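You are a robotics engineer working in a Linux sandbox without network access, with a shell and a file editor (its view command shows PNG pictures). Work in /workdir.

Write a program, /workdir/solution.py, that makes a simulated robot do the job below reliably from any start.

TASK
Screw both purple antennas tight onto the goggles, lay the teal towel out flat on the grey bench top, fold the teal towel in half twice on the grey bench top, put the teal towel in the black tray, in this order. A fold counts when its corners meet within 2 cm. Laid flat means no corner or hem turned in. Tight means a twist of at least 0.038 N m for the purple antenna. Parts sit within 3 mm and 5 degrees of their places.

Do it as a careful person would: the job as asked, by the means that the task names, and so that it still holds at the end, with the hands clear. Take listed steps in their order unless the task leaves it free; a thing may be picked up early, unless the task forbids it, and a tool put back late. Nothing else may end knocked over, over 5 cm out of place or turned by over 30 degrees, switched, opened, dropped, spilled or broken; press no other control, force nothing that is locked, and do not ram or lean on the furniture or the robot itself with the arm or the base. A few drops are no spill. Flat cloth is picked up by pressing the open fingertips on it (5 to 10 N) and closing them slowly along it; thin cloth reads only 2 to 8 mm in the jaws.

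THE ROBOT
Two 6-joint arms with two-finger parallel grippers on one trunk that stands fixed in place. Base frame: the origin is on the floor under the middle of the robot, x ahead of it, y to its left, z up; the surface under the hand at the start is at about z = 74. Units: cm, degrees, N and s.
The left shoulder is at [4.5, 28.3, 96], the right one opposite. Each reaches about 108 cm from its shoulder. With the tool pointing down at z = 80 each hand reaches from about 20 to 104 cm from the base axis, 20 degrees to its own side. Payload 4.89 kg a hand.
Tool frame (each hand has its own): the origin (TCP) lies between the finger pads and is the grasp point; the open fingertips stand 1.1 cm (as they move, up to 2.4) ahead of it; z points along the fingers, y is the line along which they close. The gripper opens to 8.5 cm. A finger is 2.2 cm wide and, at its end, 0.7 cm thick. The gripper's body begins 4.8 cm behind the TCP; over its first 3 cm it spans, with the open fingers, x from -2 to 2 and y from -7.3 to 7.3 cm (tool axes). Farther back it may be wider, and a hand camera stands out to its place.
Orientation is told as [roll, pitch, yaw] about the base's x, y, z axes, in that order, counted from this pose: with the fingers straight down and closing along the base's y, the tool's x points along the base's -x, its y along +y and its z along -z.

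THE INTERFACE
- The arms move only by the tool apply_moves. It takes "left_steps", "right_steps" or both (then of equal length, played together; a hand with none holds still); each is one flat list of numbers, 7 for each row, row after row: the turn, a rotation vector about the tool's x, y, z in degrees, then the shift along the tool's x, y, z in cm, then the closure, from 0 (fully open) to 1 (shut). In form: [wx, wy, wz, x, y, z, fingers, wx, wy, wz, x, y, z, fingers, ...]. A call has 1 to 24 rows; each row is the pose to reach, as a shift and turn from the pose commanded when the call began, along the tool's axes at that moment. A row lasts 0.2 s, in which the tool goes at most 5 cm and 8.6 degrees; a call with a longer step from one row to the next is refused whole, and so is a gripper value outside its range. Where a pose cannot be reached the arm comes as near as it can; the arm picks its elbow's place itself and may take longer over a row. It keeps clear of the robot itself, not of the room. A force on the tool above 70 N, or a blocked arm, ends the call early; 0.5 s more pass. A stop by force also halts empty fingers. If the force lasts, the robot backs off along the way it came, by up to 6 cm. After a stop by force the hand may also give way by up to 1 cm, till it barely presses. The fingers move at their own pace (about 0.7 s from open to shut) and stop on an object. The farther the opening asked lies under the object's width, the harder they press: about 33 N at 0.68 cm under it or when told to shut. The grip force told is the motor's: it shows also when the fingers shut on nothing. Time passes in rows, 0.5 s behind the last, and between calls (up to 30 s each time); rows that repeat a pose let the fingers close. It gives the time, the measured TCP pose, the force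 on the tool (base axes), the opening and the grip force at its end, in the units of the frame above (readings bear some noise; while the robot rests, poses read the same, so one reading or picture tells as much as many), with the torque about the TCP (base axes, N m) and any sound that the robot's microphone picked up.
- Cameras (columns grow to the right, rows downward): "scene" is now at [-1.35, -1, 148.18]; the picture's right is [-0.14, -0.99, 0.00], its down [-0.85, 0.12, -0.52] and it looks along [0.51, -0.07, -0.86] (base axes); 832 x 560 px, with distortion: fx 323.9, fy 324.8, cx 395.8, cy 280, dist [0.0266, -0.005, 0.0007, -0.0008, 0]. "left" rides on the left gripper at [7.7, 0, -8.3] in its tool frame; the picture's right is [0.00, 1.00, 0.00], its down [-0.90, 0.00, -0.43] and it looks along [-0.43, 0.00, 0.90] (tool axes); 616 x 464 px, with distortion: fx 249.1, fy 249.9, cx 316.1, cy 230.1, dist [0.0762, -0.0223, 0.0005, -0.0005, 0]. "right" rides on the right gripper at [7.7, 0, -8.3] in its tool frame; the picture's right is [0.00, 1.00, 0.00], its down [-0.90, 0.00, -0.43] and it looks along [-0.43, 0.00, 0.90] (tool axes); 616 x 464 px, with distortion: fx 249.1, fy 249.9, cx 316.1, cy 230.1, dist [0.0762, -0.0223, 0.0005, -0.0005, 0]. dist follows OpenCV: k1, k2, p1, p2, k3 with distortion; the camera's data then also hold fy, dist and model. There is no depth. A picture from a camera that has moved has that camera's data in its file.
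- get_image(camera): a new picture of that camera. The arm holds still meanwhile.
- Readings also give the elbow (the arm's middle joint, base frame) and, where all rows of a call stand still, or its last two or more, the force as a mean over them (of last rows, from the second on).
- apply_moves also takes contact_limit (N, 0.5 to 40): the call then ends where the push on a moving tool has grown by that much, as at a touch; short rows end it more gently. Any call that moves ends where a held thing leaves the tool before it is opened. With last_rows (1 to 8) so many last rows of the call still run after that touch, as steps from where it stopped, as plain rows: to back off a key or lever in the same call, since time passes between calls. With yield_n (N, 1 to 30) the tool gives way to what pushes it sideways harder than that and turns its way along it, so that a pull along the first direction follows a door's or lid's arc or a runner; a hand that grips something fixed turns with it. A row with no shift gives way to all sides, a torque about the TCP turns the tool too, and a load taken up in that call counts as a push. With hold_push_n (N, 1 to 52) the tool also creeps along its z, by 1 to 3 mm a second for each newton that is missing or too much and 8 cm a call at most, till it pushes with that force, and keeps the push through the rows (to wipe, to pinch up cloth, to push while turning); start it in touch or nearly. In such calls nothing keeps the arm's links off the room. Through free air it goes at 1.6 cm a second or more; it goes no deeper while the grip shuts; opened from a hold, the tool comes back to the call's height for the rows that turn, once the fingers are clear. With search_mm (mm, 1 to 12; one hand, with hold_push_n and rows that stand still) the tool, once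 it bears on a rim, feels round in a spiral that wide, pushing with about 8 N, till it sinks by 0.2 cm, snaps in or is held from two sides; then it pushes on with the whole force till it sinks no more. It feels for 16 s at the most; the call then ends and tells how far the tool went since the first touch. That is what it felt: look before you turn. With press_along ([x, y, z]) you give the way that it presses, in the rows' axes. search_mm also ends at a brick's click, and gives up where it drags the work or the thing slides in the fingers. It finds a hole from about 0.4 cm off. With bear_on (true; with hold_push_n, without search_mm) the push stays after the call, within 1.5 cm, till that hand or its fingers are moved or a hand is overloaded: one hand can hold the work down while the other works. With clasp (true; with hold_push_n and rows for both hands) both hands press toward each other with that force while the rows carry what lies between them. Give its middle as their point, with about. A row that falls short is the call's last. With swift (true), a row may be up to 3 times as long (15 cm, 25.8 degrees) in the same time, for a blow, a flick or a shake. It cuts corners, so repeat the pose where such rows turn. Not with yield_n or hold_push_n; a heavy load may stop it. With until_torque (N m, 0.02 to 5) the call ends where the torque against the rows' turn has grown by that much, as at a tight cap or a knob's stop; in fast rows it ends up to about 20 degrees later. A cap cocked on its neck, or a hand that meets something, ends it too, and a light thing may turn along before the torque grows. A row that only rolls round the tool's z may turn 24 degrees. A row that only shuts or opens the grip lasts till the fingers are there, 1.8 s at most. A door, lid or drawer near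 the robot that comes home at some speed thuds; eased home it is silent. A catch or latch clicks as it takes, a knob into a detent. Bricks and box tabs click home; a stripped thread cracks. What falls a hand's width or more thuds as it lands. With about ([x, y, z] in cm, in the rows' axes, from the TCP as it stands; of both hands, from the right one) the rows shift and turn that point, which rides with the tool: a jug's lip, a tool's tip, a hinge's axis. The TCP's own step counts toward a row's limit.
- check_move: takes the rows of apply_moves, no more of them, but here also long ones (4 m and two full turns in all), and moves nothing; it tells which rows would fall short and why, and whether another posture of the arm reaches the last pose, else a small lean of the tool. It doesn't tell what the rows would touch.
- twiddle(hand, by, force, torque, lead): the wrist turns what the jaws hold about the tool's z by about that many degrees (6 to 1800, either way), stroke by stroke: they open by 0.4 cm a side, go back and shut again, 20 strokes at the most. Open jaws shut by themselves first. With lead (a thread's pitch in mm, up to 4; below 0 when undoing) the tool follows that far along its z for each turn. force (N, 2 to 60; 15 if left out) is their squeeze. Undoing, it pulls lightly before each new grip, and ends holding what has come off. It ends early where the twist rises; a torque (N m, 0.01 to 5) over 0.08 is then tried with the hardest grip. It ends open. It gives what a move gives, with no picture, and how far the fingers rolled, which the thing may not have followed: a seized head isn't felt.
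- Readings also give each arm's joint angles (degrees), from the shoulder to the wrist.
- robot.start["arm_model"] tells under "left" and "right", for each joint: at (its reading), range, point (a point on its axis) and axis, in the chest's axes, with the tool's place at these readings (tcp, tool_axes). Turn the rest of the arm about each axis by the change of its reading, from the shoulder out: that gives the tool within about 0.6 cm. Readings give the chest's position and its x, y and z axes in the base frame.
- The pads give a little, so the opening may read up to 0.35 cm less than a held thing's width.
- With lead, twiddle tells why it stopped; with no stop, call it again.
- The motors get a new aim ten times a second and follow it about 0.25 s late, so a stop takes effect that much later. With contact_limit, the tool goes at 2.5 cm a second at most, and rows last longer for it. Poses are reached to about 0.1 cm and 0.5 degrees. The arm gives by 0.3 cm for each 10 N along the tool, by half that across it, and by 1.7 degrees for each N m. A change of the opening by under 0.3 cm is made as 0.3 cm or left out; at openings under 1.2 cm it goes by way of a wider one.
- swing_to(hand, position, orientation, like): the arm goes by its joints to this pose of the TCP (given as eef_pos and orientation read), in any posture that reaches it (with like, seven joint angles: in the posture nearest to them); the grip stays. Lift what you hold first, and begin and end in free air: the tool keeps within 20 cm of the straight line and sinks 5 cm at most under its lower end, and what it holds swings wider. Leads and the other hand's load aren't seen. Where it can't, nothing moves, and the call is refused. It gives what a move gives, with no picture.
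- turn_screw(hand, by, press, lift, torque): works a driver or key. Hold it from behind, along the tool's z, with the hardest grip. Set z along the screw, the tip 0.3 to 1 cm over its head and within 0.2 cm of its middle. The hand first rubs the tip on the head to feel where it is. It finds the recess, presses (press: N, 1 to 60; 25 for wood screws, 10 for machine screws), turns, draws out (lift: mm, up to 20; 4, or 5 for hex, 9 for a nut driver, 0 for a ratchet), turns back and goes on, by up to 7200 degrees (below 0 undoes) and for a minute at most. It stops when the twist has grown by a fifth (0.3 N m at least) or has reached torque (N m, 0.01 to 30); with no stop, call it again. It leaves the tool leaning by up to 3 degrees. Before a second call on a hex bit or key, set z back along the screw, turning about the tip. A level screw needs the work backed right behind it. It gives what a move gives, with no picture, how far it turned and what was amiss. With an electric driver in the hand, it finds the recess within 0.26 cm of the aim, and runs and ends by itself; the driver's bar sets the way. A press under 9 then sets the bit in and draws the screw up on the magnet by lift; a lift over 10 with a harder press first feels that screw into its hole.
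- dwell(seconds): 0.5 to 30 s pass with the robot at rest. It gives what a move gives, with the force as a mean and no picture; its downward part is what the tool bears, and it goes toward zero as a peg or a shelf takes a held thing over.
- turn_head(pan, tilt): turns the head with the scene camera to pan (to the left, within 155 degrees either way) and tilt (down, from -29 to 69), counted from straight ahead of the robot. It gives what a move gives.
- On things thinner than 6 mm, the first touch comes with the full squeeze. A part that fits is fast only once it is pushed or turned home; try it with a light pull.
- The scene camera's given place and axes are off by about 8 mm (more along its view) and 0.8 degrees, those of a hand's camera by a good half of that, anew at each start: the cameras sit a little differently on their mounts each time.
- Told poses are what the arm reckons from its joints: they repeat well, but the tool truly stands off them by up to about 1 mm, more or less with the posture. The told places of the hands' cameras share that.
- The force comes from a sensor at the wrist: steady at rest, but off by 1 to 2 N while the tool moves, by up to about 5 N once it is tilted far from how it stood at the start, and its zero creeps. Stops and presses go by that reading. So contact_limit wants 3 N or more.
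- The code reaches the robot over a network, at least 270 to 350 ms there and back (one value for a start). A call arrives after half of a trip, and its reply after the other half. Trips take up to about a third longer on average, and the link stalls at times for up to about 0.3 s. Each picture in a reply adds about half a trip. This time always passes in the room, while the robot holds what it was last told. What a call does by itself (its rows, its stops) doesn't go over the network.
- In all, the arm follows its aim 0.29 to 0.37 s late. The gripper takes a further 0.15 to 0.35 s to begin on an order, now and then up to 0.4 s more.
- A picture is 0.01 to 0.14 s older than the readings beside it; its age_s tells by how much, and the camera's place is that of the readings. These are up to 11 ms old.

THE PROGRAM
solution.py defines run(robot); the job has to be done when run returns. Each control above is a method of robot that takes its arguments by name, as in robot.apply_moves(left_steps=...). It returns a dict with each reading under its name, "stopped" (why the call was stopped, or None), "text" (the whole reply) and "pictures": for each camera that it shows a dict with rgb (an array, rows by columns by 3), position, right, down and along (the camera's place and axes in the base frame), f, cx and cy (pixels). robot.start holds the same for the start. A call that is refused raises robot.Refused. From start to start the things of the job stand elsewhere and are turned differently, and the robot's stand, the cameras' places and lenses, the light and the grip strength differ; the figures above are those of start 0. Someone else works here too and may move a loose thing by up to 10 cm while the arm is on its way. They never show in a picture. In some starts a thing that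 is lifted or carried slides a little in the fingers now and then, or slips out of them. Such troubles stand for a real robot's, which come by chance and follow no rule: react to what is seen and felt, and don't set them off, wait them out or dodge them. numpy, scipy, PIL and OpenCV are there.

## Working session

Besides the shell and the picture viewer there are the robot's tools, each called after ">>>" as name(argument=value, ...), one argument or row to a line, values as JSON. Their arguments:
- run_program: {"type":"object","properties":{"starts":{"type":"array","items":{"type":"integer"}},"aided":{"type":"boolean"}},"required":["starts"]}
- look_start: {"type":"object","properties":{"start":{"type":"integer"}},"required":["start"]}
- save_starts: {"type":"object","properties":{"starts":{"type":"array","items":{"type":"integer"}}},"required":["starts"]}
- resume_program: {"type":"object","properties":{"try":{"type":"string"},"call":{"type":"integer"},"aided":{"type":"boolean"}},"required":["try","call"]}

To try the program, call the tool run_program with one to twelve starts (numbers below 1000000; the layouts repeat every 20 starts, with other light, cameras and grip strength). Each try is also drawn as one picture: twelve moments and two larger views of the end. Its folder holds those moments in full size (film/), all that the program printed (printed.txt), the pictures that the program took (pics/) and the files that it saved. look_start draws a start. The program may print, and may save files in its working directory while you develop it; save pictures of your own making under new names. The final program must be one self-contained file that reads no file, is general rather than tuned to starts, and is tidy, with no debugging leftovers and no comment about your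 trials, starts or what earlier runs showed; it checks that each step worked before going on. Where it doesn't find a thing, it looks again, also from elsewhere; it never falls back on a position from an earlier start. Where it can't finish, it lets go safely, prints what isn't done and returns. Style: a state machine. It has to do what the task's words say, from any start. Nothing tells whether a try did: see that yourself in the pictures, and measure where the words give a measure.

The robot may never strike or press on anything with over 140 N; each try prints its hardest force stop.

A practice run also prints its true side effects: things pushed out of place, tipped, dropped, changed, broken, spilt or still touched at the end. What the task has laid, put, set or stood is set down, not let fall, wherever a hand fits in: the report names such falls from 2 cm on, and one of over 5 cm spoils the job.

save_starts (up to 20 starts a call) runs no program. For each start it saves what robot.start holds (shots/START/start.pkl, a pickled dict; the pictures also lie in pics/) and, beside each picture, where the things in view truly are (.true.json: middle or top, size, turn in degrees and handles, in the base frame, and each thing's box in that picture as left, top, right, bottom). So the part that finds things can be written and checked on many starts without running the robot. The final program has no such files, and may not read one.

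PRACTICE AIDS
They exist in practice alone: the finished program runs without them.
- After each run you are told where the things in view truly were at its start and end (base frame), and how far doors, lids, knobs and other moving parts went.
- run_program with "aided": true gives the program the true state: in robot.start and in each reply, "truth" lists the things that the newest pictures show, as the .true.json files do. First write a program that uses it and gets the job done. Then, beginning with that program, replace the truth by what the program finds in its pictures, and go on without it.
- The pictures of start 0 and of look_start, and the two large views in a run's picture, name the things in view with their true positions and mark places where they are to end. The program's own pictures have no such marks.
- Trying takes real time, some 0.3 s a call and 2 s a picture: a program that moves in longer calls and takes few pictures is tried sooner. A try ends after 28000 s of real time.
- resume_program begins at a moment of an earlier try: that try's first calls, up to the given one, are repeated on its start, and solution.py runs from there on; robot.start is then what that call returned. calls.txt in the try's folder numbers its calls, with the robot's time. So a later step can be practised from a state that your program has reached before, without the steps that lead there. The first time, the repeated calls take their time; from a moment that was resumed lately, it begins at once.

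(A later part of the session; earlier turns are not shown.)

```bash
cd /workdir; cat src/g_towel.py
```

```text
# ---------------------------------------------------------------- handling the towel

def fingertips_at(spot, axes, opening, order=None):
    """The pose whose lowest fingertip edge stands at a spot; order is the opening asked, if another."""
    edge = -PAD_HALF_WIDTH * np.sign(axes[2, 0]) * (abs(axes[2, 0]) > 0.1)
    return Pose(spot - axes @ (edge, 0.0, tip_length(opening)), axes, opening if order is None else order)


class EndGrip:
    """Both hands side by side at an end of the halved towel, leaning apart, their jaws closing along the strip."""

    SPLAY = {LEFT: -20.0, RIGHT: 6.0}
    FLAP, INSET = 3.6, 2.0

    def __init__(self, long_side, short_side, z):
        self.way, self.across, self.z = unit(long_side), heading(azimuth(long_side) - 90.0), z
        self.offsets = {LEFT: self.INSET * unit(short_side), RIGHT: short_side - self.INSET * unit(short_side)}

    def places(self, corner, run):
        return {hand: corner + offset + run * self.way for hand, offset in self.offsets.items()}

    def poses(self, corner, run, rise, lean=0.0, opening=0.0, order=None):
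        """The fingertips so far to the left of a loose corner and so high, the fingers leaning to the left."""
        return {hand: fingertips_at(at(place, self.z + rise), turn(at(self.way, 0.0), self.SPLAY[hand]) @ attitude(
            azimuth(SIDE[hand] * self.across), lean, azimuth(self.way)), opening, order)
            for hand, place in self.places(corner, run).items()}


class ClothHands:
    """Pinches cloth, carries it between two hands and lets it go."""

    def __init__(self, arms, site):
        self.arms, self.site = arms, site
        self.span, self.yaws = 0.0, {}

    def height(self, clearance):
        """The TCP's height at which shut fingertips stand this far over the bench."""
        return self.site.z + TIP_SHUT + clearance

    def shut_at(self, hand, place, clearance, yaw):
        return self.arms.upright(hand, at(place, self.height(clearance)), yaw, 0.0)

    def park(self, hand):
        return {hand: Pose(at(self.site.parking[hand], self.site.z + 30), attitude(), JAW_MAX)}

    def look(self, place, height=38.0):
        """See the whole towel from above; None if it is not there."""
        for _ in range(3):
            self.arms.move({LEFT: self.arms.upright(LEFT, at(place - (3.0, 0.0), self.site.z + height), 0.0, JAW_MAX),
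                            **self.park(RIGHT)})
            towel = Towel.seen(self.arms.view(LEFT), self.site.z + CLOTH)
            if towel is None or towel.whole and norm(towel.middle - place) < 12.0:
                break
            place = np.maximum(towel.middle, (ARM_NEAR, self.site.parking[RIGHT][1] + 25.0))
        log("LOOK", towel and towel.middle.round(1), tw(self.arms))  # dev
        return towel

    def confirm(self, hands):
        if not all(self.arms.holds(hand) for hand in hands):
            raise Setback("the towel is not in the fingers")

    # Pinching.

    def press(self, places, axes, opening, thickness, push=6.5):
        """Set the open fingertips down at these places till they bear; returns the spots they then aim at."""
        arms = self.arms
        spots = {hand: at(place, self.site.z + thickness) for hand, place in places.items()}

        def descend(rise):
            rows = arms.paths({hand: fingertips_at(spots[hand] + rise * UP, axes[hand], opening) for hand in spots}, 3.0)
            if arms.play({hand: poses + poses[-1:] * 2 for hand, poses in rows.items()}):
                raise Setback("the fingers met something on their way down")
            return {hand: arms.force(hand)[2] for hand in spots}

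        arms.move({hand: fingertips_at(spots[hand] + 9.0 * UP, axes[hand], opening) for hand in spots})
        free = descend(4.0)
        for _ in range(8):
            lacking = {hand: push - force + free[hand] for hand, force in descend(0.0).items()}
            log("  press", ["%.2f %.1f" % (spots[h][2] - 74, push - lacking[h]) for h in spots])  # dev
            if all(-3.5 < lack < 1.8 for lack in lacking.values()):
                return spots
            for hand, lack in lacking.items():
                spots[hand] = spots[hand] - np.clip(0.05 * lack, -1.0, 0.4) * UP
        raise Setback("the fingers found no footing")

    def gather(self, spots, axes, opening, toward=np.zeros(2), ease=0.22):
        """Shut the pressed fingers slowly, drawing back as they lengthen, and lift what they have gathered.

        The finger that stands toward a given side keeps its place.
        """
        arms = self.arms
        for _ in range(4):
            widths = [*np.arange(max(map(arms.width, spots)) - 0.45, 1.2, -0.45), *[0.0] * 5]
            rolls = [0.1 * (-1) ** k for k in range(len(widths) - 1)] + [0.0]
            if not arms.play({hand: [fingertips_at(spot + at((opening - max(before, 1.0)) / 2 * toward, ease * (width == 0)),
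                                                   axes[hand] @ turn(UP, roll), before, width)
                                     for before, width, roll in zip([max(map(arms.width, spots))] + widths, widths, rolls)]
                              for hand, spot in spots.items()}):
                break
        for _ in range(3):
            if not arms.play({hand: [arms.aim[hand].but(shift=rise * UP, opening=0.0) for rise in (1.0, 2.5)]
                              for hand in spots}):
                break
        arms.note(arms.reading, list(spots))

    def pinch_axes(self, hand, corner, yaw):
        """Tool axes with both fingertips level, leaning as little as the arm needs."""
        low, high = (at(corner.tip + corner.inward, self.site.z + rise) for rise in (2.0, 13.0))
        for lean in sorted(range(-30, 31, 5), key=abs):
            axes = attitude(yaw, lean, yaw if heading(yaw) @ corner.inward > 0 else yaw + 180.0)
            if self.arms.reaches(hand, high, axes) and self.arms.cramped(hand, low, axes) <= 0:
                return axes
        return self.arms.upright(hand, low if self.arms.cramped(hand, low) > 0 else high, yaw, 0.0).axes

    def pinch(self, corners, yaws, layers, bite):
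        """Look at each corner from close by and pinch it up; a hand that misses tries again.

        For a deep bite the fingers land on the bare bench beside the tip and slide in, so that no layer stays behind.
        """
        arms, corners = self.arms, dict(corners)
        opening = min(2 * bite + 3.8, JAW_MAX)
        for attempt in range(3):
            hands = [hand for hand in corners if not self.arms.holds(hand)]
            if not hands:
                break
            if attempt:
                self.release(hands)
            above = {hand: at(corners[hand].tip + corners[hand].inward, self.site.z + 13) for hand in hands}
            axes = {hand: self.pinch_axes(hand, corners[hand], yaws[hand]) for hand in hands}
            arms.move({hand: Pose(above[hand], axes[hand], opening) for hand in hands})
            places, slides = {}, {}
            for hand in hands:
                corner = Towel(arms.view(hand), self.site.z + min(layers, 3) * CLOTH).corner_near(corners[hand], 4.0)
                depth = bite + 0.3 * (corner.angle < 75) + 0.2 * (axes[hand][2, 2] > -0.98) + 0.5 * attempt
                corners[hand], slides[hand] = corner, (depth - 0.6) * (bite > 1.8) * corner.inward
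                places[hand] = corner.tip + depth * corner.inward - slides[hand]
            spots = self.press(places, axes, opening, 0.0, 6.5 if layers == 1 else 4.5)
            if bite > 1.8:
                spots = {hand: spot + at(slides[hand], 0.0) for hand, spot in spots.items()}
                arms.move({hand: fingertips_at(spots[hand], axes[hand], opening) for hand in hands}, step=0.5)
            self.gather(spots, axes, opening)
            for h in hands: c = corners[h]; d = min(corners_now(arms) - arms.aim[h].position, key=norm); log("PQ", h, attempt, layers, "ang %.0f w %.2f along %.1f lat %.1f z %.1f" % (c.angle, arms.width(h), d[:2] @ c.inward, np.cross(c.inward, d[:2]), d[2]), "t", arms.reading["t"])  # dev
        self.confirm(corners)
        return corners

    def release(self, hands, opening=4.5):
        """Open slowly and draw the fingers off along their length."""
        arms = self.arms
        arms.jaws(dict.fromkeys(hands, opening), rows=3)
        arms.move({hand: arms.aim[hand].but(shift=-12 * arms.aim[hand].axes[:, 2]) for hand in hands})

    # Carrying with both hands.

    def link_hands(self):
        """From now on both hands keep their span and turn with the line between them."""
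        _, line, self.span = self.line()
        self.yaws = {hand: self.arms.yaw(hand) - line for hand in HANDS}

    def line(self):
        """The middle between the hands, the azimuth from the right to the left one, and their span."""
        left, right = (self.arms.aim[hand].position for hand in HANDS)
        return (left + right) / 2, azimuth(left - right), norm((left - right)[:2])

    def tauten(self, length, stride=0.5):
        """Part the hands until the hem between them is just straight."""
        arms, pulls = self.arms, []
        middle, line, span = self.line()
        for self.span in np.arange(min(span, length - 0.5) - 0.2, length + 0.3, stride):
            self.carry([(middle[:2], middle[2] - self.height(0.0), line)])
            pulls.append((arms.force(RIGHT) - arms.force(LEFT))[:2] @ heading(line) / 2)
            if pulls[-1] > min(pulls) + 1.0:
                self.span -= 0.4
                break
        log("TAUT", "%.1f -> %.1f" % (span, self.span), np.round(pulls, 1), [arms.width(h) for h in HANDS])  # dev

    def carry(self, stations, step=3.5):
        """Lead the linked hands through stations: their middle (x, y), their clearance, their line's azimuth."""
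        middle, line, _ = self.line()
        last, goals = np.array([*middle, line]), {hand: [] for hand in HANDS}
        for place, clearance, line in stations:
            station = np.array([*place, self.height(clearance), last[3] + wrap(line - last[3])])
            for q in np.linspace(last, station, 2 + int(abs(station[3] - last[3]) / 15))[1:]:
                for hand in HANDS:
                    position = q[:3] + at(SIDE[hand] * self.span / 2 * heading(q[3]), 0.0)
                    goals[hand].append(self.arms.upright(hand, position, q[3] + self.yaws[hand], 0.0))
            last = station
        self.arms.move(goals, step)
        self.confirm(HANDS)

    def take_edge(self, corners, later_middle):
        """Pinch two corners that will hang side by side, the right hand's on the right."""
        turning = wrap(90.0 - azimuth(corners[LEFT].tip - corners[RIGHT].tip))
        half = norm(corners[LEFT].tip - corners[RIGHT].tip) / 2
        yaws = {}
        for hand, corner in corners.items():
            later = later_middle + (0.0, SIDE[hand] * half)
            yaws[hand] = azimuth(corner.inward)
            if abs(self.arms.wrist_turn(hand, later, yaws[hand] + turning)) > 110:
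                yaws[hand] = self.arms.easier_yaw(hand, corner.tip, yaws[hand], later, turning)
        self.pinch(corners, yaws, 1, 0.6)
        self.link_hands()

    def let_go(self):
        """Lay what the hands may hold on the free lane, and rise with open jaws."""
        arms, site = self.arms, self.site
        held = [hand for hand in HANDS if arms.holds(hand)]
        if held:
            places = np.array([arms.aim[hand].position[:2] for hand in held])
            shift = np.maximum((site.near + 18.0, site.right) - places.min(axis=0), 0.0)
            top = max(site.z + 40.0 * (shift[1] > 5.0), site.z + 16.0, *(arms.aim[hand].position[2] for hand in held))
            for share, z in ((0.0, top), (1.0, top), (1.0, site.z + 5.0)):
                arms.play(arms.paths({hand: arms.upright(hand, at(place + share * shift, z), arms.yaw(hand), 0.0)
                                      for hand, place in zip(held, places)}, 3.0))
        arms.jaws(dict.fromkeys(HANDS, 5.0))
        for hand in HANDS:
            aim = arms.aim[hand]
            arms.play(arms.paths({hand: aim.but(at(aim.position, max(aim.position[2], site.z + 21.0)))}, 4.0))


class TowelWork(ClothHands):
    """Spreads, folds and stows the towel, using the free lane of the bench."""

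    AHEAD = np.array([1.0, 0.0])
    OFFSET = 0.75  # The first fold lays the upper layer so far to the left; the second fold's bend takes that up.
    BITE = 3.6

    def lane(self):
        """The middle of the place where the towel is spread."""
        return np.array([self.site.near + TOWEL_SHORT / 2, self.site.right + TOWEL_LONG / 2])

    # Spreading.

    def retrieve(self, near):
        """With the right hand, find the towel wherever it lies, take it by its bulk and lay it on the lane."""
        arms, site = self.arms, self.site
        arms.move(self.park(LEFT))

        def cloth_in(view):
            places = find_paint(view, "teal", site.z)
            return places if len(places) > 200 else None

        places = site.search("the towel", cloth_in, near)
        places = site.search("the towel", cloth_in, places.mean(axis=0))
        depth = spatial.cKDTree(places).query_ball_point(places, 4.0, return_length=True) / 200
        place = places[np.argmax(4.0 * depth + [min(site.clearance(place), 7.0) for place in places])]
        above = arms.upright(RIGHT, at(place, site.z + 16.0), 0.0, 6.5)
        arms.move({RIGHT: above})
        arms.play(arms.paths({RIGHT: fingertips_at(at(place, site.z), above.axes, 6.5)}, 0.5), contact_limit=4.0)
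        arms.jaws({RIGHT: 0.0}, rows=16, hold_push_n=6.0)
        arms.move({RIGHT: self.shut_at(RIGHT, place, 44.0, 0.0)}, step=3.0)
        self.confirm([RIGHT])
        end = np.array([site.near + 14.0, site.right + 6.0])
        arms.move({RIGHT: [self.shut_at(RIGHT, end + (0.0, aside), clearance, 0.0) for aside, clearance in ((0.0, 44.0), (6.0, 4.0))]})
        self.release([RIGHT], 6.5)

    def free_corners(self, towel):
        """The tips of a heap that the left hand can take without touching anything else, the most corner-like first."""
        site = self.site
        return sorted((corner for corner in towel.corners() if self.arms.reaches(LEFT, at(corner.tip, self.height(3.0)))
                       and site.clearance(corner.tip) > 5.0 and corner.tip[0] > site.front + 3.0),
                      key=lambda corner: abs(corner.angle - 85.0) / 15.0 - min(site.clearance(corner.tip), 12.0))

    def draw_out(self, corner, layers, bite):
        """Hang the towel from a corner and lay it along the lane; returns its far end and how far off that is."""
        arms, site = self.arms, self.site
        start, lane = np.array([site.near + 2.0, site.right - 3.0]), 68.0
        way = heading(lane)
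        turning = wrap(lane + 180.0 - azimuth(corner.inward))
        yaw = arms.easier_yaw(LEFT, corner.tip, azimuth(corner.inward), start + 30 * way, turning)
        corner = self.pinch({LEFT: corner}, {LEFT: yaw}, layers, bite)[LEFT]
        arms.move({LEFT: [self.shut_at(LEFT, corner.tip + (0.0, 4.0), 24.0, yaw),
                          self.shut_at(LEFT, start + 6 * way, 50.0, yaw + turning),
                          self.shut_at(LEFT, start, 56.0, yaw + turning)]})
        self.confirm([LEFT])
        arms.move({LEFT: [self.shut_at(LEFT, start + run * way, clearance, yaw + turning)
                          for run, clearance in ((16.0, 49.0), (32.0, 37.0), (62.0, 7.0), (68.0, 2.0))]}, step=4.0)
        self.confirm([LEFT])
        arms.move({RIGHT: arms.upright(RIGHT, at(start + 18 * way, site.z + 24.0), lane, JAW_MAX)})
        towel, held = Towel(arms.view(RIGHT), site.z + CLOTH), arms.aim[LEFT].position[:2]
        tail = max(towel.corners(), key=lambda c: norm(c.tip - held), default=None)
        if tail is None:
            raise Setback("the towel's far end is not in view")
        log("TAIL", tail.tip.round(1), "%.0f %.0f len %.1f" % (tail.angle, azimuth(tail.inward), norm(tail.tip - held)), tw(arms))  # dev
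        return tail, norm(tail.tip - held)

    def lay_diagonal(self, tail):
        """With one corner in the left hand, take the opposite one and lay the towel out between them."""
        arms, site = self.arms, self.site
        self.pinch({RIGHT: tail}, {RIGHT: azimuth(tail.inward)}, 1, 0.8)
        self.link_hands()
        end = np.array([site.near + 1.0, site.right])
        line = next((line for line in range(90, 55, -5)
                     if arms.reaches(RIGHT, at(end + (TOWEL_SHORT + 1) * heading(line - 56), self.height(2.0)))), 60)
        middle, back = end + 25 * heading(line), heading(line - 90)
        self.carry([(middle + 16 * back, 27.0, line), (middle + 32 * back, 25.0, line)], step=4.5)
        self.tauten(np.hypot(TOWEL_LONG, TOWEL_SHORT) - 1.5, 1.2)
        self.carry([(middle + run * back, clearance, line) for run, clearance in ((25, 19), (6, 4), (0, 0.7))])
        self.release(HANDS)

    def open_heap(self, corner):
        """Work from any tip of a heap to two opposite corners, and lay the towel out between those."""
        for attempt in range(3):
            if attempt:
                self.release([LEFT])
                self.arms.move(self.park(RIGHT))
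            corner, length = self.draw_out(corner, *((1, 0.8) if attempt else (2, 1.5)))
            if length > (45.0 if attempt else 48.0):
                break
        self.lay_diagonal(corner)

    def hang_by_hem(self, corners, start, way):
        """Take the corners of a long hem and hang the towel over a place, from which it will go this way."""
        self.take_edge(corners, start)
        middle, line, _ = self.line()
        self.carry([(middle[:2] + 2 * way, 13.0, line), (start + 7 * way, TOWEL_SHORT + 5, 90), (start, TOWEL_SHORT + 2, 90)], 4.5)
        self.tauten(TOWEL_LONG)

    def lay_flat(self, first, second):
        """Hang the towel from the corners of a long hem and draw it onto the bench."""
        site = self.site
        outward = first.tip[1] < second.tip[1]
        way = self.AHEAD if outward else -self.AHEAD
        end = np.array([max(site.near, site.front + 11.0) + TOWEL_SHORT if outward
                        else max(site.near + 1.0, min(site.front + 19.5, 42.0)), self.lane()[1]])
        start = end - (TOWEL_SHORT + 9) * way
        self.hang_by_hem({RIGHT: first, LEFT: second} if outward else {LEFT: first, RIGHT: second}, start, way)
        self.carry([(start + 12 * way, TOWEL_SHORT - 4, 90), (end - 5 * way, 4.0, 90), (end, 0.5, 90)], step=3.0)
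        self.release(HANDS)

    # Folding.

    def tip_below(self, hand, expected, layers, within):
        return Towel(self.arms.view(hand), self.site.z + layers * CLOTH).corner_near(expected, within).tip

    def fold_once(self, towel):
        """Hang the towel from its near long hem, drape it onto the bench and bring that hem back onto the other.

        Returns the middle of the strip that this makes.
        """
        frame = towel.frame()
        k = min((k for k in range(4) if sides_of(frame)[k] > 36), key=lambda k: frame[k, 0] + frame[(k + 1) % 4, 0])
        start = np.array([max(self.site.front + 0.5, 37.5), self.lane()[1]])
        rep = Rep2(self.arms, 1)  # dev
        self.hang_by_hem({LEFT: corner_of(frame, k), RIGHT: corner_of(frame, k + 1)}, start, self.AHEAD)
        self.carry([(start + run * self.AHEAD, clearance, 90)
                    for run, clearance in ((4, TOWEL_SHORT - 4), (18, 16.5), (28, 12), (18, 9.5), (14, 7.5))], step=3.0)
        rep("UNDER", start)  # dev
        tips = {hand: self.tip_below(hand, Corner(start + (6.5, SIDE[hand] * TOWEL_LONG / 2), (1.0, -SIDE[hand])), 1, 8.0)
                for hand in HANDS}
        line = azimuth(tips[LEFT] - tips[RIGHT])
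        back = heading(line - 90)
        end = (tips[LEFT] + tips[RIGHT]) / 2 + self.OFFSET * heading(line) - 0.4 * back
        self.carry([(end + run * back, clearance, line) for run, clearance in ((4, 4.5), (1.2, 2.1), (0, 0.6))], step=1.5)
        self.release(HANDS)
        rep("FOLD1", end)  # dev
        return end + TOWEL_SHORT / 4 * back

    def take_end(self, grip, corner):
        """Gather both layers of the strip's end into the jaws; corner is its loose corner."""
        arms, opening = self.arms, grip.FLAP + 1.0
        above = grip.poses(corner.tip, 1.0, 11.0, 6.0, opening)
        arms.move({hand: [pose.but(shift=at(-SIDE[hand] * 8.0 * grip.across, 7.0)), pose] for hand, pose in above.items()})
        tip = self.tip_below(LEFT, corner, 2, 3.0)
        self.rep.o = tip; self.rep("PICK"); log("   frame-tip", (corner.tip - tip).round(1))  # dev
        axes = {hand: pose.axes for hand, pose in above.items()}
        spots = self.press(grip.places(tip, grip.FLAP - opening / 2), axes, opening, 0.28, 6.0)
        self.gather(spots, axes, opening, grip.way, 0.15)
        self.rep("GRIP"); log("   w", [arms.width(h) for h in HANDS])  # dev
        self.confirm(HANDS)

    def lead_end(self, grip, tip, stations, step):
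        """Lead the held end through stations: how far beyond a tip, how high, how much the fingers lean."""
        poses = [grip.poses(tip, *station) for station in stations]
        self.arms.move({hand: [pair[hand] for pair in poses] for hand in HANDS}, step)
        self.confirm(HANDS)

    def fold_again(self, towel):
        """Lift the strip's right end, draw the strip within the right hand's reach and lay that end on the other.

        Returns the place of the four corners.
        """
        arms, site, frame = self.arms, self.site, towel.frame()
        k = right_end(frame, TOWEL_LONG)
        grip = EndGrip(frame[k - 1] - frame[k], frame[(k + 1) % 4] - frame[k], site.z)
        rep = self.rep = Rep(arms, frame[k - 1], grip.way, grip.across); rep("START")  # dev
        self.take_end(grip, corner_of(frame, k))
        for drawn in range(8, 40):
            tip = frame[k - 1] - drawn * grip.way
            pose = grip.poses(tip, 0.0, 10.0)[RIGHT]
            if arms.reaches(RIGHT, pose.position, pose.axes) or tip[1] - TOWEL_LONG / 2 < site.right - 6.0:
                break
        self.lead_end(grip, tip, ((max(drawn - 42.0, -27.0), 8.0, 10.0), (-34.2, 16.0, 15.0), (-23.0, 16.5), (-13.0, 14.0), (-9.0, 10.0)), 3.0)
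        aim = tip  # dev
        tip = self.tip_below(LEFT, Corner(tip, grip.across - grip.way), 2, 8.0)
        log("   drawn", drawn, (tip - aim).round(1), tip.round(1)); rep.o = tip; rep("UNDER")  # dev
        low, short, wide, goal = 2.6, grip.FLAP - 0.4, grip.FLAP + 1.4, tip - 0.35 * grip.across
        self.lead_end(grip, goal, ((-short - 3.0, low + 3.5), (-short - 0.5, low + 1.0), (-short, low)), 1.5)
        rep("LAID")  # dev
        opened = [grip.poses(goal, width / 2 - short - 0.2, low + 0.3 + 0.1 * width, 0.0, width, min(width + 1.0, wide))
                  for width in (0.6, *np.linspace(0.6, wide, 8))]
        arms.play({hand: [pair[hand] for pair in opened] for hand in HANDS})
        rep("OPEN")  # dev
        apart = {LEFT: at(-8.0 * grip.across, 14.0), RIGHT: at(-14.0 * grip.way, 14.0)}
        arms.move({hand: [arms.aim[hand].but(shift=shift) for shift in (6.0 * UP, apart[hand])] for hand in HANDS}, step=3.0)
        rep("FOLD2"); arms.move(self.park(RIGHT))  # dev
        for yaw in (0.0, -60.0): arms.move({LEFT: arms.upright(LEFT, at(tip + (1, 0), site.z + 10), yaw + 180 * (yaw < 0), 8.5)}); arms.view(LEFT); log("CLOSE", tip.round(2), tw(arms)[0])  # dev
        return tip

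    # Stowing.

    def slanted(self, place, clearance, yaw, lean):
        """The shut right hand at a place, leaning over the cloth it holds as far as it can, up to this angle."""
        poses = (fingertips_at(at(place, self.site.z + clearance), attitude(yaw, -tilt, yaw), 0.0) for tilt in range(lean, 0, -5))
        return (next((pose for pose in poses if self.arms.reaches(RIGHT, pose.position, pose.axes)), None)
                or self.shut_at(RIGHT, place, clearance, yaw))

    def stow(self, towel):
        """Pinch all four corners, carry the towel by them and draw it into the tray."""
        arms, site, frame = self.arms, self.site, towel.frame()
        k = int(np.argmax(frame @ (-1.0, 1.0)))
        corner = towel.corner_near(corner_of(frame, k), 6.0)
        long_side = max(frame[(k + 1) % 4] - frame[k], frame[k - 1] - frame[k], key=norm)
        body = frame.mean(axis=0) - corner.tip - self.BITE * corner.inward
        arms.move(self.park(LEFT))
        site.find_tray_again()
        yaw, turning = azimuth(corner.inward), wrap(site.tray_heading - azimuth(long_side))
        trail, length = heading(azimuth(body) + turning), 2 * norm(body) + self.BITE
        end = site.tray - (norm(body) - 1.6) * trail
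        arms.move({RIGHT: arms.upright(RIGHT, at(corner.tip, site.z + 24.0), yaw, JAW_MAX)})
        grip = self.pinch({RIGHT: corner}, {RIGHT: yaw}, 4, self.BITE)[RIGHT].tip + self.BITE * corner.inward
        self.rep("SGRIP")  # dev
        arms.move({RIGHT: [self.slanted(grip + run * corner.inward, clearance, yaw, lean) for run, clearance, lean in (
            (0, 6, 25), (2, 14, 50), (5, 24, 70), (8, length + 13, 70))]}, step=3.0)
        self.rep("HANG")  # dev
        for stations, step in ((((length - 2, length + 13, 70), (length, length + 2, 70)), 3.5),
                               (((length - 6, length - 5, 70), (6, 8, 35), (1.5, 3, 0), (0, TRAY_FLOOR + 0.5, 0)), 2.5)):
            self.confirm([RIGHT])
            arms.move({RIGHT: [self.slanted(end + run * trail, clearance, yaw + turning, lean)
                               for run, clearance, lean in stations]}, step)
        self.rep.o = end - self.BITE * heading(yaw + turning); self.rep.w, self.rep.a = heading(azimuth(self.rep.w) + turning), heading(azimuth(self.rep.a) + turning); self.rep("STOWED")  # dev
        arms.jaws({RIGHT: 2.0})
        arms.jaws({RIGHT: 7.5}, rows=18)
        arms.move({RIGHT: arms.aim[RIGHT].but(shift=6.0 * UP)}, step=3.0)
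        self.rep("END")  # dev
        self.square_up(end - (self.BITE - 1.2) * heading(yaw + turning))
        self.rep("POST")  # dev

    def square_up(self, place):
        """Nudge the stack of corners in the tray together from both sides."""
        arms, axes = self.arms, self.arms.aim[RIGHT].axes
        spot = at(place, self.site.z + TRAY_FLOOR + 0.15)
        arms.move({RIGHT: fingertips_at(spot + 5.0 * UP, axes, 6.4)})
        arms.play(arms.paths({RIGHT: fingertips_at(spot, axes, 6.4)}, 0.5), contact_limit=4.0)
        if arms.measured(RIGHT).position[2] < fingertips_at(spot, axes, 6.4).position[2] + 0.5:
            arms.play({RIGHT: [fingertips_at(spot, axes, width + 0.4, width) for width in (*np.linspace(6.0, 2.8, 8), 2.8, 2.8)]})
            arms.jaws({RIGHT: 6.4}, rows=6)
        arms.move({RIGHT: arms.aim[RIGHT].but(shift=10.0 * UP)}, step=3.0)
```

```bash
cd /workdir; cat dev/util.py; ls runs/068_start107; cut -c1-260 runs/068_start107/log.txt | tail -90
```

```text
# ---- dev helpers
import pickle, os
def things(r, name):
    return [o for o in r.get("truth", []) if o["name"] == name]
def log(*a):
    with open("log.txt", "a") as f: print(*a, file=f)
def brief(A, h):
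    r = A.reading
    return "t %.1f %s %s F %s w %.2f gf %.1f %s" % (r["t"], r[h + "_eef_pos"], r[h + "_orientation"], r[h + "_ft_force"], r[h + "_gripper_width"], r[h + "_grasp_force"], (r["stopped"] or "")[:150])
def tw(A):
    t = things(A.reading, "teal towel")
    return (t[0]["own_corners"], t[0]["lies_open"], t[0]["top_z"]) if t else None
def ants(A):
    return [(o["centre"], o["yaw"], o["tilt"]) for o in things(A.reading, "purple antenna") + things(A.reading, "video goggles")]
def true_studs(A):
    return [(np.array(o["centre"][:2]) + k * 5.45 * heading(o["yaw"]) + 3.4 * heading(o["yaw"] - 90)).round(2) for o in things(A.reading, "video goggles") for k in (1, -1)]
def corners_now(A): return np.array(tw(A)[0])
class Rep:
    def __init__(s, A, origin, way, across):
        c = corners_now(A); s.A, s.o, s.w, s.a = A, origin, way, across
        u = (c[:, :2] - origin) @ way; i = np.argsort(-u); lo = sorted(i[:2], key=lambda k: c[k, 2]); hi = sorted(i[2:], key=lambda k: -c[k, 2])
        s.order = [lo[0], lo[1], hi[0], hi[1]]
    def __call__(s, name):
        c = corners_now(s.A); log(name, " ".join("%s(%.1f %.1f %.1f)" % (n, (c[i, :2] - s.o) @ s.w, (c[i, :2] - s.o) @ s.a, c[i, 2] - 74) for n, i in zip("CDBA", s.order)), "max %.1f" % spatial.distance.pdist(c[:, :2]).max(), tw(s.A)[1:], "F %.1f" % norm(s.A.force(LEFT)))
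class Rep2:
    def __init__(s, A, layers):
        c = corners_now(A); s.A = A; i = np.argsort(-c[:, 1]); key = (lambda k: c[k, 0]) if layers == 1 else (lambda k: c[k, 2])
        s.order = sorted(i[:2], key=key) + sorted(i[2:], key=key); s.names = ("Ln", "Lf", "Rn", "Rf") if layers == 1 else "CDAB"
        if layers == 2 and hasattr(A, "low"): s.order = sorted(i[:2], key=lambda k: k not in A.low) + sorted(i[2:], key=lambda k: k not in A.low)
    def __call__(s, name, origin=None):
        c = corners_now(s.A); o = c[:, :2].mean(axis=0) if origin is None else origin
        if name == "HANG" and s.names != "CDAB": s.A.low = list(np.argsort(c[:, 0])[:2])
        log(name, " ".join("%s(%.1f %.1f %.1f)" % (n, *(c[i, :2] - o), c[i, 2] - 74) for n, i in zip(s.names, s.order)), "m%.1f" % spatial.distance.pdist(c[:, :2]).max(), tw(s.A)[1:])
LAYOUTS = [[31.5, -10.3], [41.7, -35.2], [49.7, -9.7], [45.1, -24.2], [49.9, -23.1], [35.6, -13.6], [35.1, -13.2], [40.3, -16.4], [43.9, -14.4], [41.3, -12.8], [47.6, -18.3], [46.4, -28.5], [30.9, -9.5], [43.9, -18.8], [49.6, -26.7], [31.9, -14.1], [39.0, -25.7], [35.4, -25.6], [53.7, -29.3], [55.5, -4.1]]
def layout(s0): return int(np.argmin(np.linalg.norm(np.array(LAYOUTS) - things(s0, 'video goggles')[0]['centre'][:2], axis=1)))
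def seen(t, tag):
    f = t.frame(); log("SEEN", tag, sides_of(f).round(1), "stray %.1f cut" % t.stray(f), t.distance(f).round(1), "creased %.1f area %.0f" % (t.creased(f), t.area), [round(h[0], 2) for h in t.long_hems()])
calls.txt
film
film.png
log.txt
pics
printed.txt
solution.py
UNDER Ln(13.0 21.5 9.8) Lf(9.5 22.9 0.3) Rn(13.9 -20.7 7.8) Rf(7.8 -20.7 0.7) m43.8 (0.55, 83.8)
FOLD1 Ln(-0.8 21.5 2.9) Lf(0.5 20.8 0.3) Rn(-1.4 -19.8 0.8) Rf(-0.6 -22.6 0.7) m44.1 (0.5, 76.9)
STATE inspect t 541
LOOK [52.6 25.6] ([[45.3, 3.0, 74.7], [44.5, 5.8, 74.8], [45.1, 47.1, 76.9], [46.4, 46.4, 74.3]], 0.5, 76.9)
SEEN 1 [15.  44.3 14.2 43.4] stray 1.6 cut [0.7 0.4 0.6 0.6] creased 2.3 area 637 [1.0, 1.0]
STATE spread t 544
  press ['0.04 7.7', '0.04 3.2']
  press ['0.10 7.6', '-0.13 7.3']
PQ right 0 1 ang 95 w 0.48 along 5.4 lat 8.8 z -4.9 t 562.9
PQ left 0 1 ang 94 w 0.37 along 8.7 lat -9.6 z -2.0 t 562.9
TAUT 43.0 -> 43.4 [0.2 1.  1.6] [0.39, 0.48]
STATE inspect t 580
LOOK [63.6 23. ] ([[59.5, 0.4, 74.7], [57.9, 0.9, 74.5], [55.4, 44.2, 74.6], [57.6, 43.8, 74.3]], 0.5, 76.8)
SEEN 0 [43.8 13.5 43.6 15.9] stray 1.1 cut [0.7 1.1 0.4 0.1] creased 0.0 area 640 [1.0, 1.0]
STATE spread t 586
  press ['0.04 5.6']
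PQ left 0 2 ang 81 w 0.64 along 5.7 lat 7.8 z -4.5 t 600.9
TAIL [45.3 22.5] 51 62 len 43.7 ([[64.7, 53.2, 74.3], [65.7, 51.2, 74.3], [45.1, 21.6, 75.6], [50.8, 20.7, 76.2]], 0.34, 79.1)
  press ['0.04 3.7']
  press ['-0.10 6.4']
PQ left 0 1 ang 51 w 0.55 along -1.6 lat -0.1 z -0.7 t 638.2
TAIL [50.  12.8] 73 69 len 51.1 ([[49.5, 12.4, 74.3], [62.5, 31.9, 74.3], [64.7, 62.4, 77.9], [60.1, 43.0, 75.1]], 0.51, 78.9)
  press ['0.04 2.7']
  press ['-0.15 7.0']
PQ right 0 1 ang 73 w 0.60 along -1.6 lat -0.0 z -2.2 t 670.0
TAUT 50.2 -> 51.2 [-0.4  0.2] [0.28, 0.44]
STATE inspect t 683
LOOK [48.  26.7] ([[36.8, 0.1, 75.3], [60.0, 16.8, 75.2], [36.9, 53.0, 75.6], [59.1, 35.4, 74.8]], 0.6, 76.5)
SEEN 0 [22.1 53.3 19.7 53.2] stray 9.6 cut [ 0.1 13.7 13.1  0.6] creased 33.1 area 735 [1.0, 0.3]
STATE spread t 687
  press ['0.04 3.7', '0.04 4.8']
  press ['-0.10 4.3', '-0.05 6.9']
  press ['-0.21 6.5', '-0.03 6.9']
PQ right 0 1 ang 95 w 0.39 along -0.2 lat 0.1 z -1.4 t 707.1
PQ left 0 1 ang 41 w 0.32 along -0.2 lat 0.0 z -0.7 t 707.1
TAUT 42.0 -> 42.9 [-0.2  0.   0.5  1. ] [0.32, 0.21]
STATE inspect t 725
LOOK [57.3 24. ] ([[41.4, 2.1, 74.3], [70.6, 2.1, 74.5], [71.9, 44.1, 76.5], [45.6, 43.5, 74.3]], 0.96, 76.5)
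SEEN 0 [30.2 40.4 28.3 43.8] stray 2.9 cut [1.8 0.4 1.2 2.1] creased 1.2 area 1230 [0.75, 0.12]
STATE spread t 729
  press ['0.04 2.0', '0.04 0.9']
  press ['-0.19 6.3', '-0.24 6.7']
PQ right 0 1 ang 90 w 0.44 along -0.3 lat 0.0 z -2.2 t 747.1
PQ left 0 1 ang 90 w 0.21 along 0.5 lat 0.1 z 0.1 t 747.1
TAUT 41.4 -> 41.8 [0.1 0.6 1.2] [0.21, 0.44]
STATE inspect t 764
LOOK [55.7 23.5] ([[41.6, 1.5, 74.3], [70.4, 1.9, 74.3], [71.0, 44.2, 74.3], [41.6, 45.1, 74.3]], 0.97, 74.8)
SEEN 0 [29.1 41.3 30.  43.5] stray 1.1 cut [1.4 0.7 0.3 1.3] creased 0.0 area 1252 [1.0, 0.57]
STATE fold_once t 769
  press ['0.04 1.6', '0.04 0.5']
  press ['-0.21 7.9', '-0.26 7.1']
PQ left 0 1 ang 90 w 0.37 along 0.3 lat -0.0 z -2.1 t 784.5
PQ right 0 1 ang 90 w 0.53 along -0.5 lat -0.0 z -1.5 t 784.5
TAUT 42.2 -> 43.1 [-0.2  0.4  0.6  1.2] [0.37, 0.53]
UNDER Ln(14.2 21.3 7.9) Lf(7.6 21.5 0.3) Rn(13.7 -21.8 8.5) Rf(8.8 -22.1 1.1) m43.7 (0.56, 83.1)
FOLD1 Ln(-0.1 21.3 1.1) Lf(-0.7 20.8 0.3) Rn(0.3 -21.3 1.8) Rf(0.7 -22.8 0.7) m44.1 (0.51, 76.1)
STATE inspect t 805
LOOK [53.1 23.9] ([[45.8, 3.0, 75.8], [46.2, 1.5, 74.7], [44.8, 45.1, 74.3], [45.4, 45.6, 75.1]], 0.51, 76.1)
SEEN 1 [44.3 15.2 44.1 14.8] stray 0.6 cut [1.  0.4 0.4 0.1] creased 0.3 area 658 [1.0, 1.0]
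STATE fold_again t 808
START C(-1.1 0.1 0.3) D(-0.6 0.7 1.1) B(-43.2 -0.3 1.8) A(-44.7 0.0 0.7) max 44.1 (0.51, 76.1) F 0.4
PICK C(43.3 -0.2 0.3) D(43.8 0.4 1.1) B(1.2 -0.6 1.8) A(-0.3 -0.3 0.7) max 44.1 (0.51, 76.1) F 1.0
   frame-tip [-0.3  0. ]
  press ['0.32 5.2', '0.32 2.8']
  press ['0.28 7.3', '0.16 5.1']
GRIP C(42.8 -0.3 0.3) D(43.3 0.3 1.0) B(3.9 -0.3 4.4) A(2.6 0.1 3.5) max 40.6 (0.48, 79.3) F 1.1
   w [0.6, 0.69]
   drawn 17 [-0.3  1.6] [45.  30.8]
UNDER C(-0.5 -0.8 0.3) D(-0.2 -0.2 1.0) B(-9.6 0.1 11.6) A(-11.1 0.5 10.5) max 10.9 (0.27, 86.4) F 1.4
LAID C(-0.5 -0.8 0.3) D(-0.1 -0.4 0.7) B(-1.9 -0.3 4.2) A(-3.7 -0.2 3.1) max 3.6 (0.26, 79.0) F 1.2
OPEN C(-0.5 -0.8 0.3) D(-0.2 -0.4 0.6) B(0.2 -0.8 1.1) A(-1.2 0.4 2.7) max 1.8 (0.27, 78.0) F 1.1
FOLD2 C(-0.5 -0.8 0.3) D(-0.2 -0.4 0.6) B(0.2 -0.8 1.1) A(-1.2 0.4 2.7) max 1.8 (0.27, 78.0) F 1.4
CLOSE [44.96 30.77] [[44.2, 30.9, 75.1], [45.4, 29.6, 76.7], [44.2, 30.2, 74.3], [44.6, 30.6, 74.6]]
CLOSE [44.96 30.77] [[44.2, 30.9, 75.1], [45.4, 29.6, 76.7], [44.2, 30.2, 74.3], [44.6, 30.6, 74.6]]
STATE inspect t 851
LOOK [52.6 20.3] ([[44.2, 30.9, 75.1], [45.4, 29.6, 76.7], [44.2, 30.2, 74.3], [44.6, 30.6, 74.6]], 0.27, 78.0)
SEEN 2 [23.5 15.8 21.7 14.5] stray 0.4 cut [0.7 0.4 0.7 0.4] creased 2.2 area 340 []
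STATE stow t 855
  press ['0.04 0.3']
  press ['-0.17 3.0']
PQ right 0 4 ang 90 w 1.29 along -1.5 lat -0.4 z 2.1 t 883.4
SGRIP C(-0.2 0.3 2.9) D(-0.7 -0.3 4.1) B(-0.2 -0.5 5.7) A(-1.7 0.9 7.0) max 2.1 (0.22, 82.1) F 0.6
HANG C(-7.9 7.1 40.4) D(-8.9 7.2 40.8) B(-9.8 8.3 41.8) A(-11.2 9.6 40.3) max 4.1 (0.09, 115.8) F 0.7
STOWED C(-0.7 0.0 0.7) D(-0.7 -0.2 2.3) B(-0.2 -0.5 3.7) A(-1.7 1.5 5.7) max 2.5 (0.23, 80.9) F 0.8
END C(-0.9 -0.1 0.7) D(0.7 2.5 0.7) B(1.7 2.2 2.6) A(0.3 2.6 3.9) max 3.5 (0.26, 78.7) F 0.7
STOP stopped in row 10 (right hand): the force on the tool changed by as much as was asked; the commanded pose now lies on the row's line, as far t: 910.8 | left_eef_pos: [42.08, 49.99, 104.14] | left_orientation: [0.1, 0.0, 0.0] | left_ft_force: [-0.5, 0.5, 0
POST C(-0.7 0.2 0.7) D(0.7 2.5 1.0) B(1.4 2.4 1.3) A(0.2 2.2 3.6) max 3.0 (0.26, 78.5) F 0.9
STATE check_tray t 919
SEEN tray [23.  16.4 20.5 14.6] stray 1.1 cut [1.4 0.7 1.2 0.1] creased 0.4 area 329 []
TRAY [0.6 0.6] True
```

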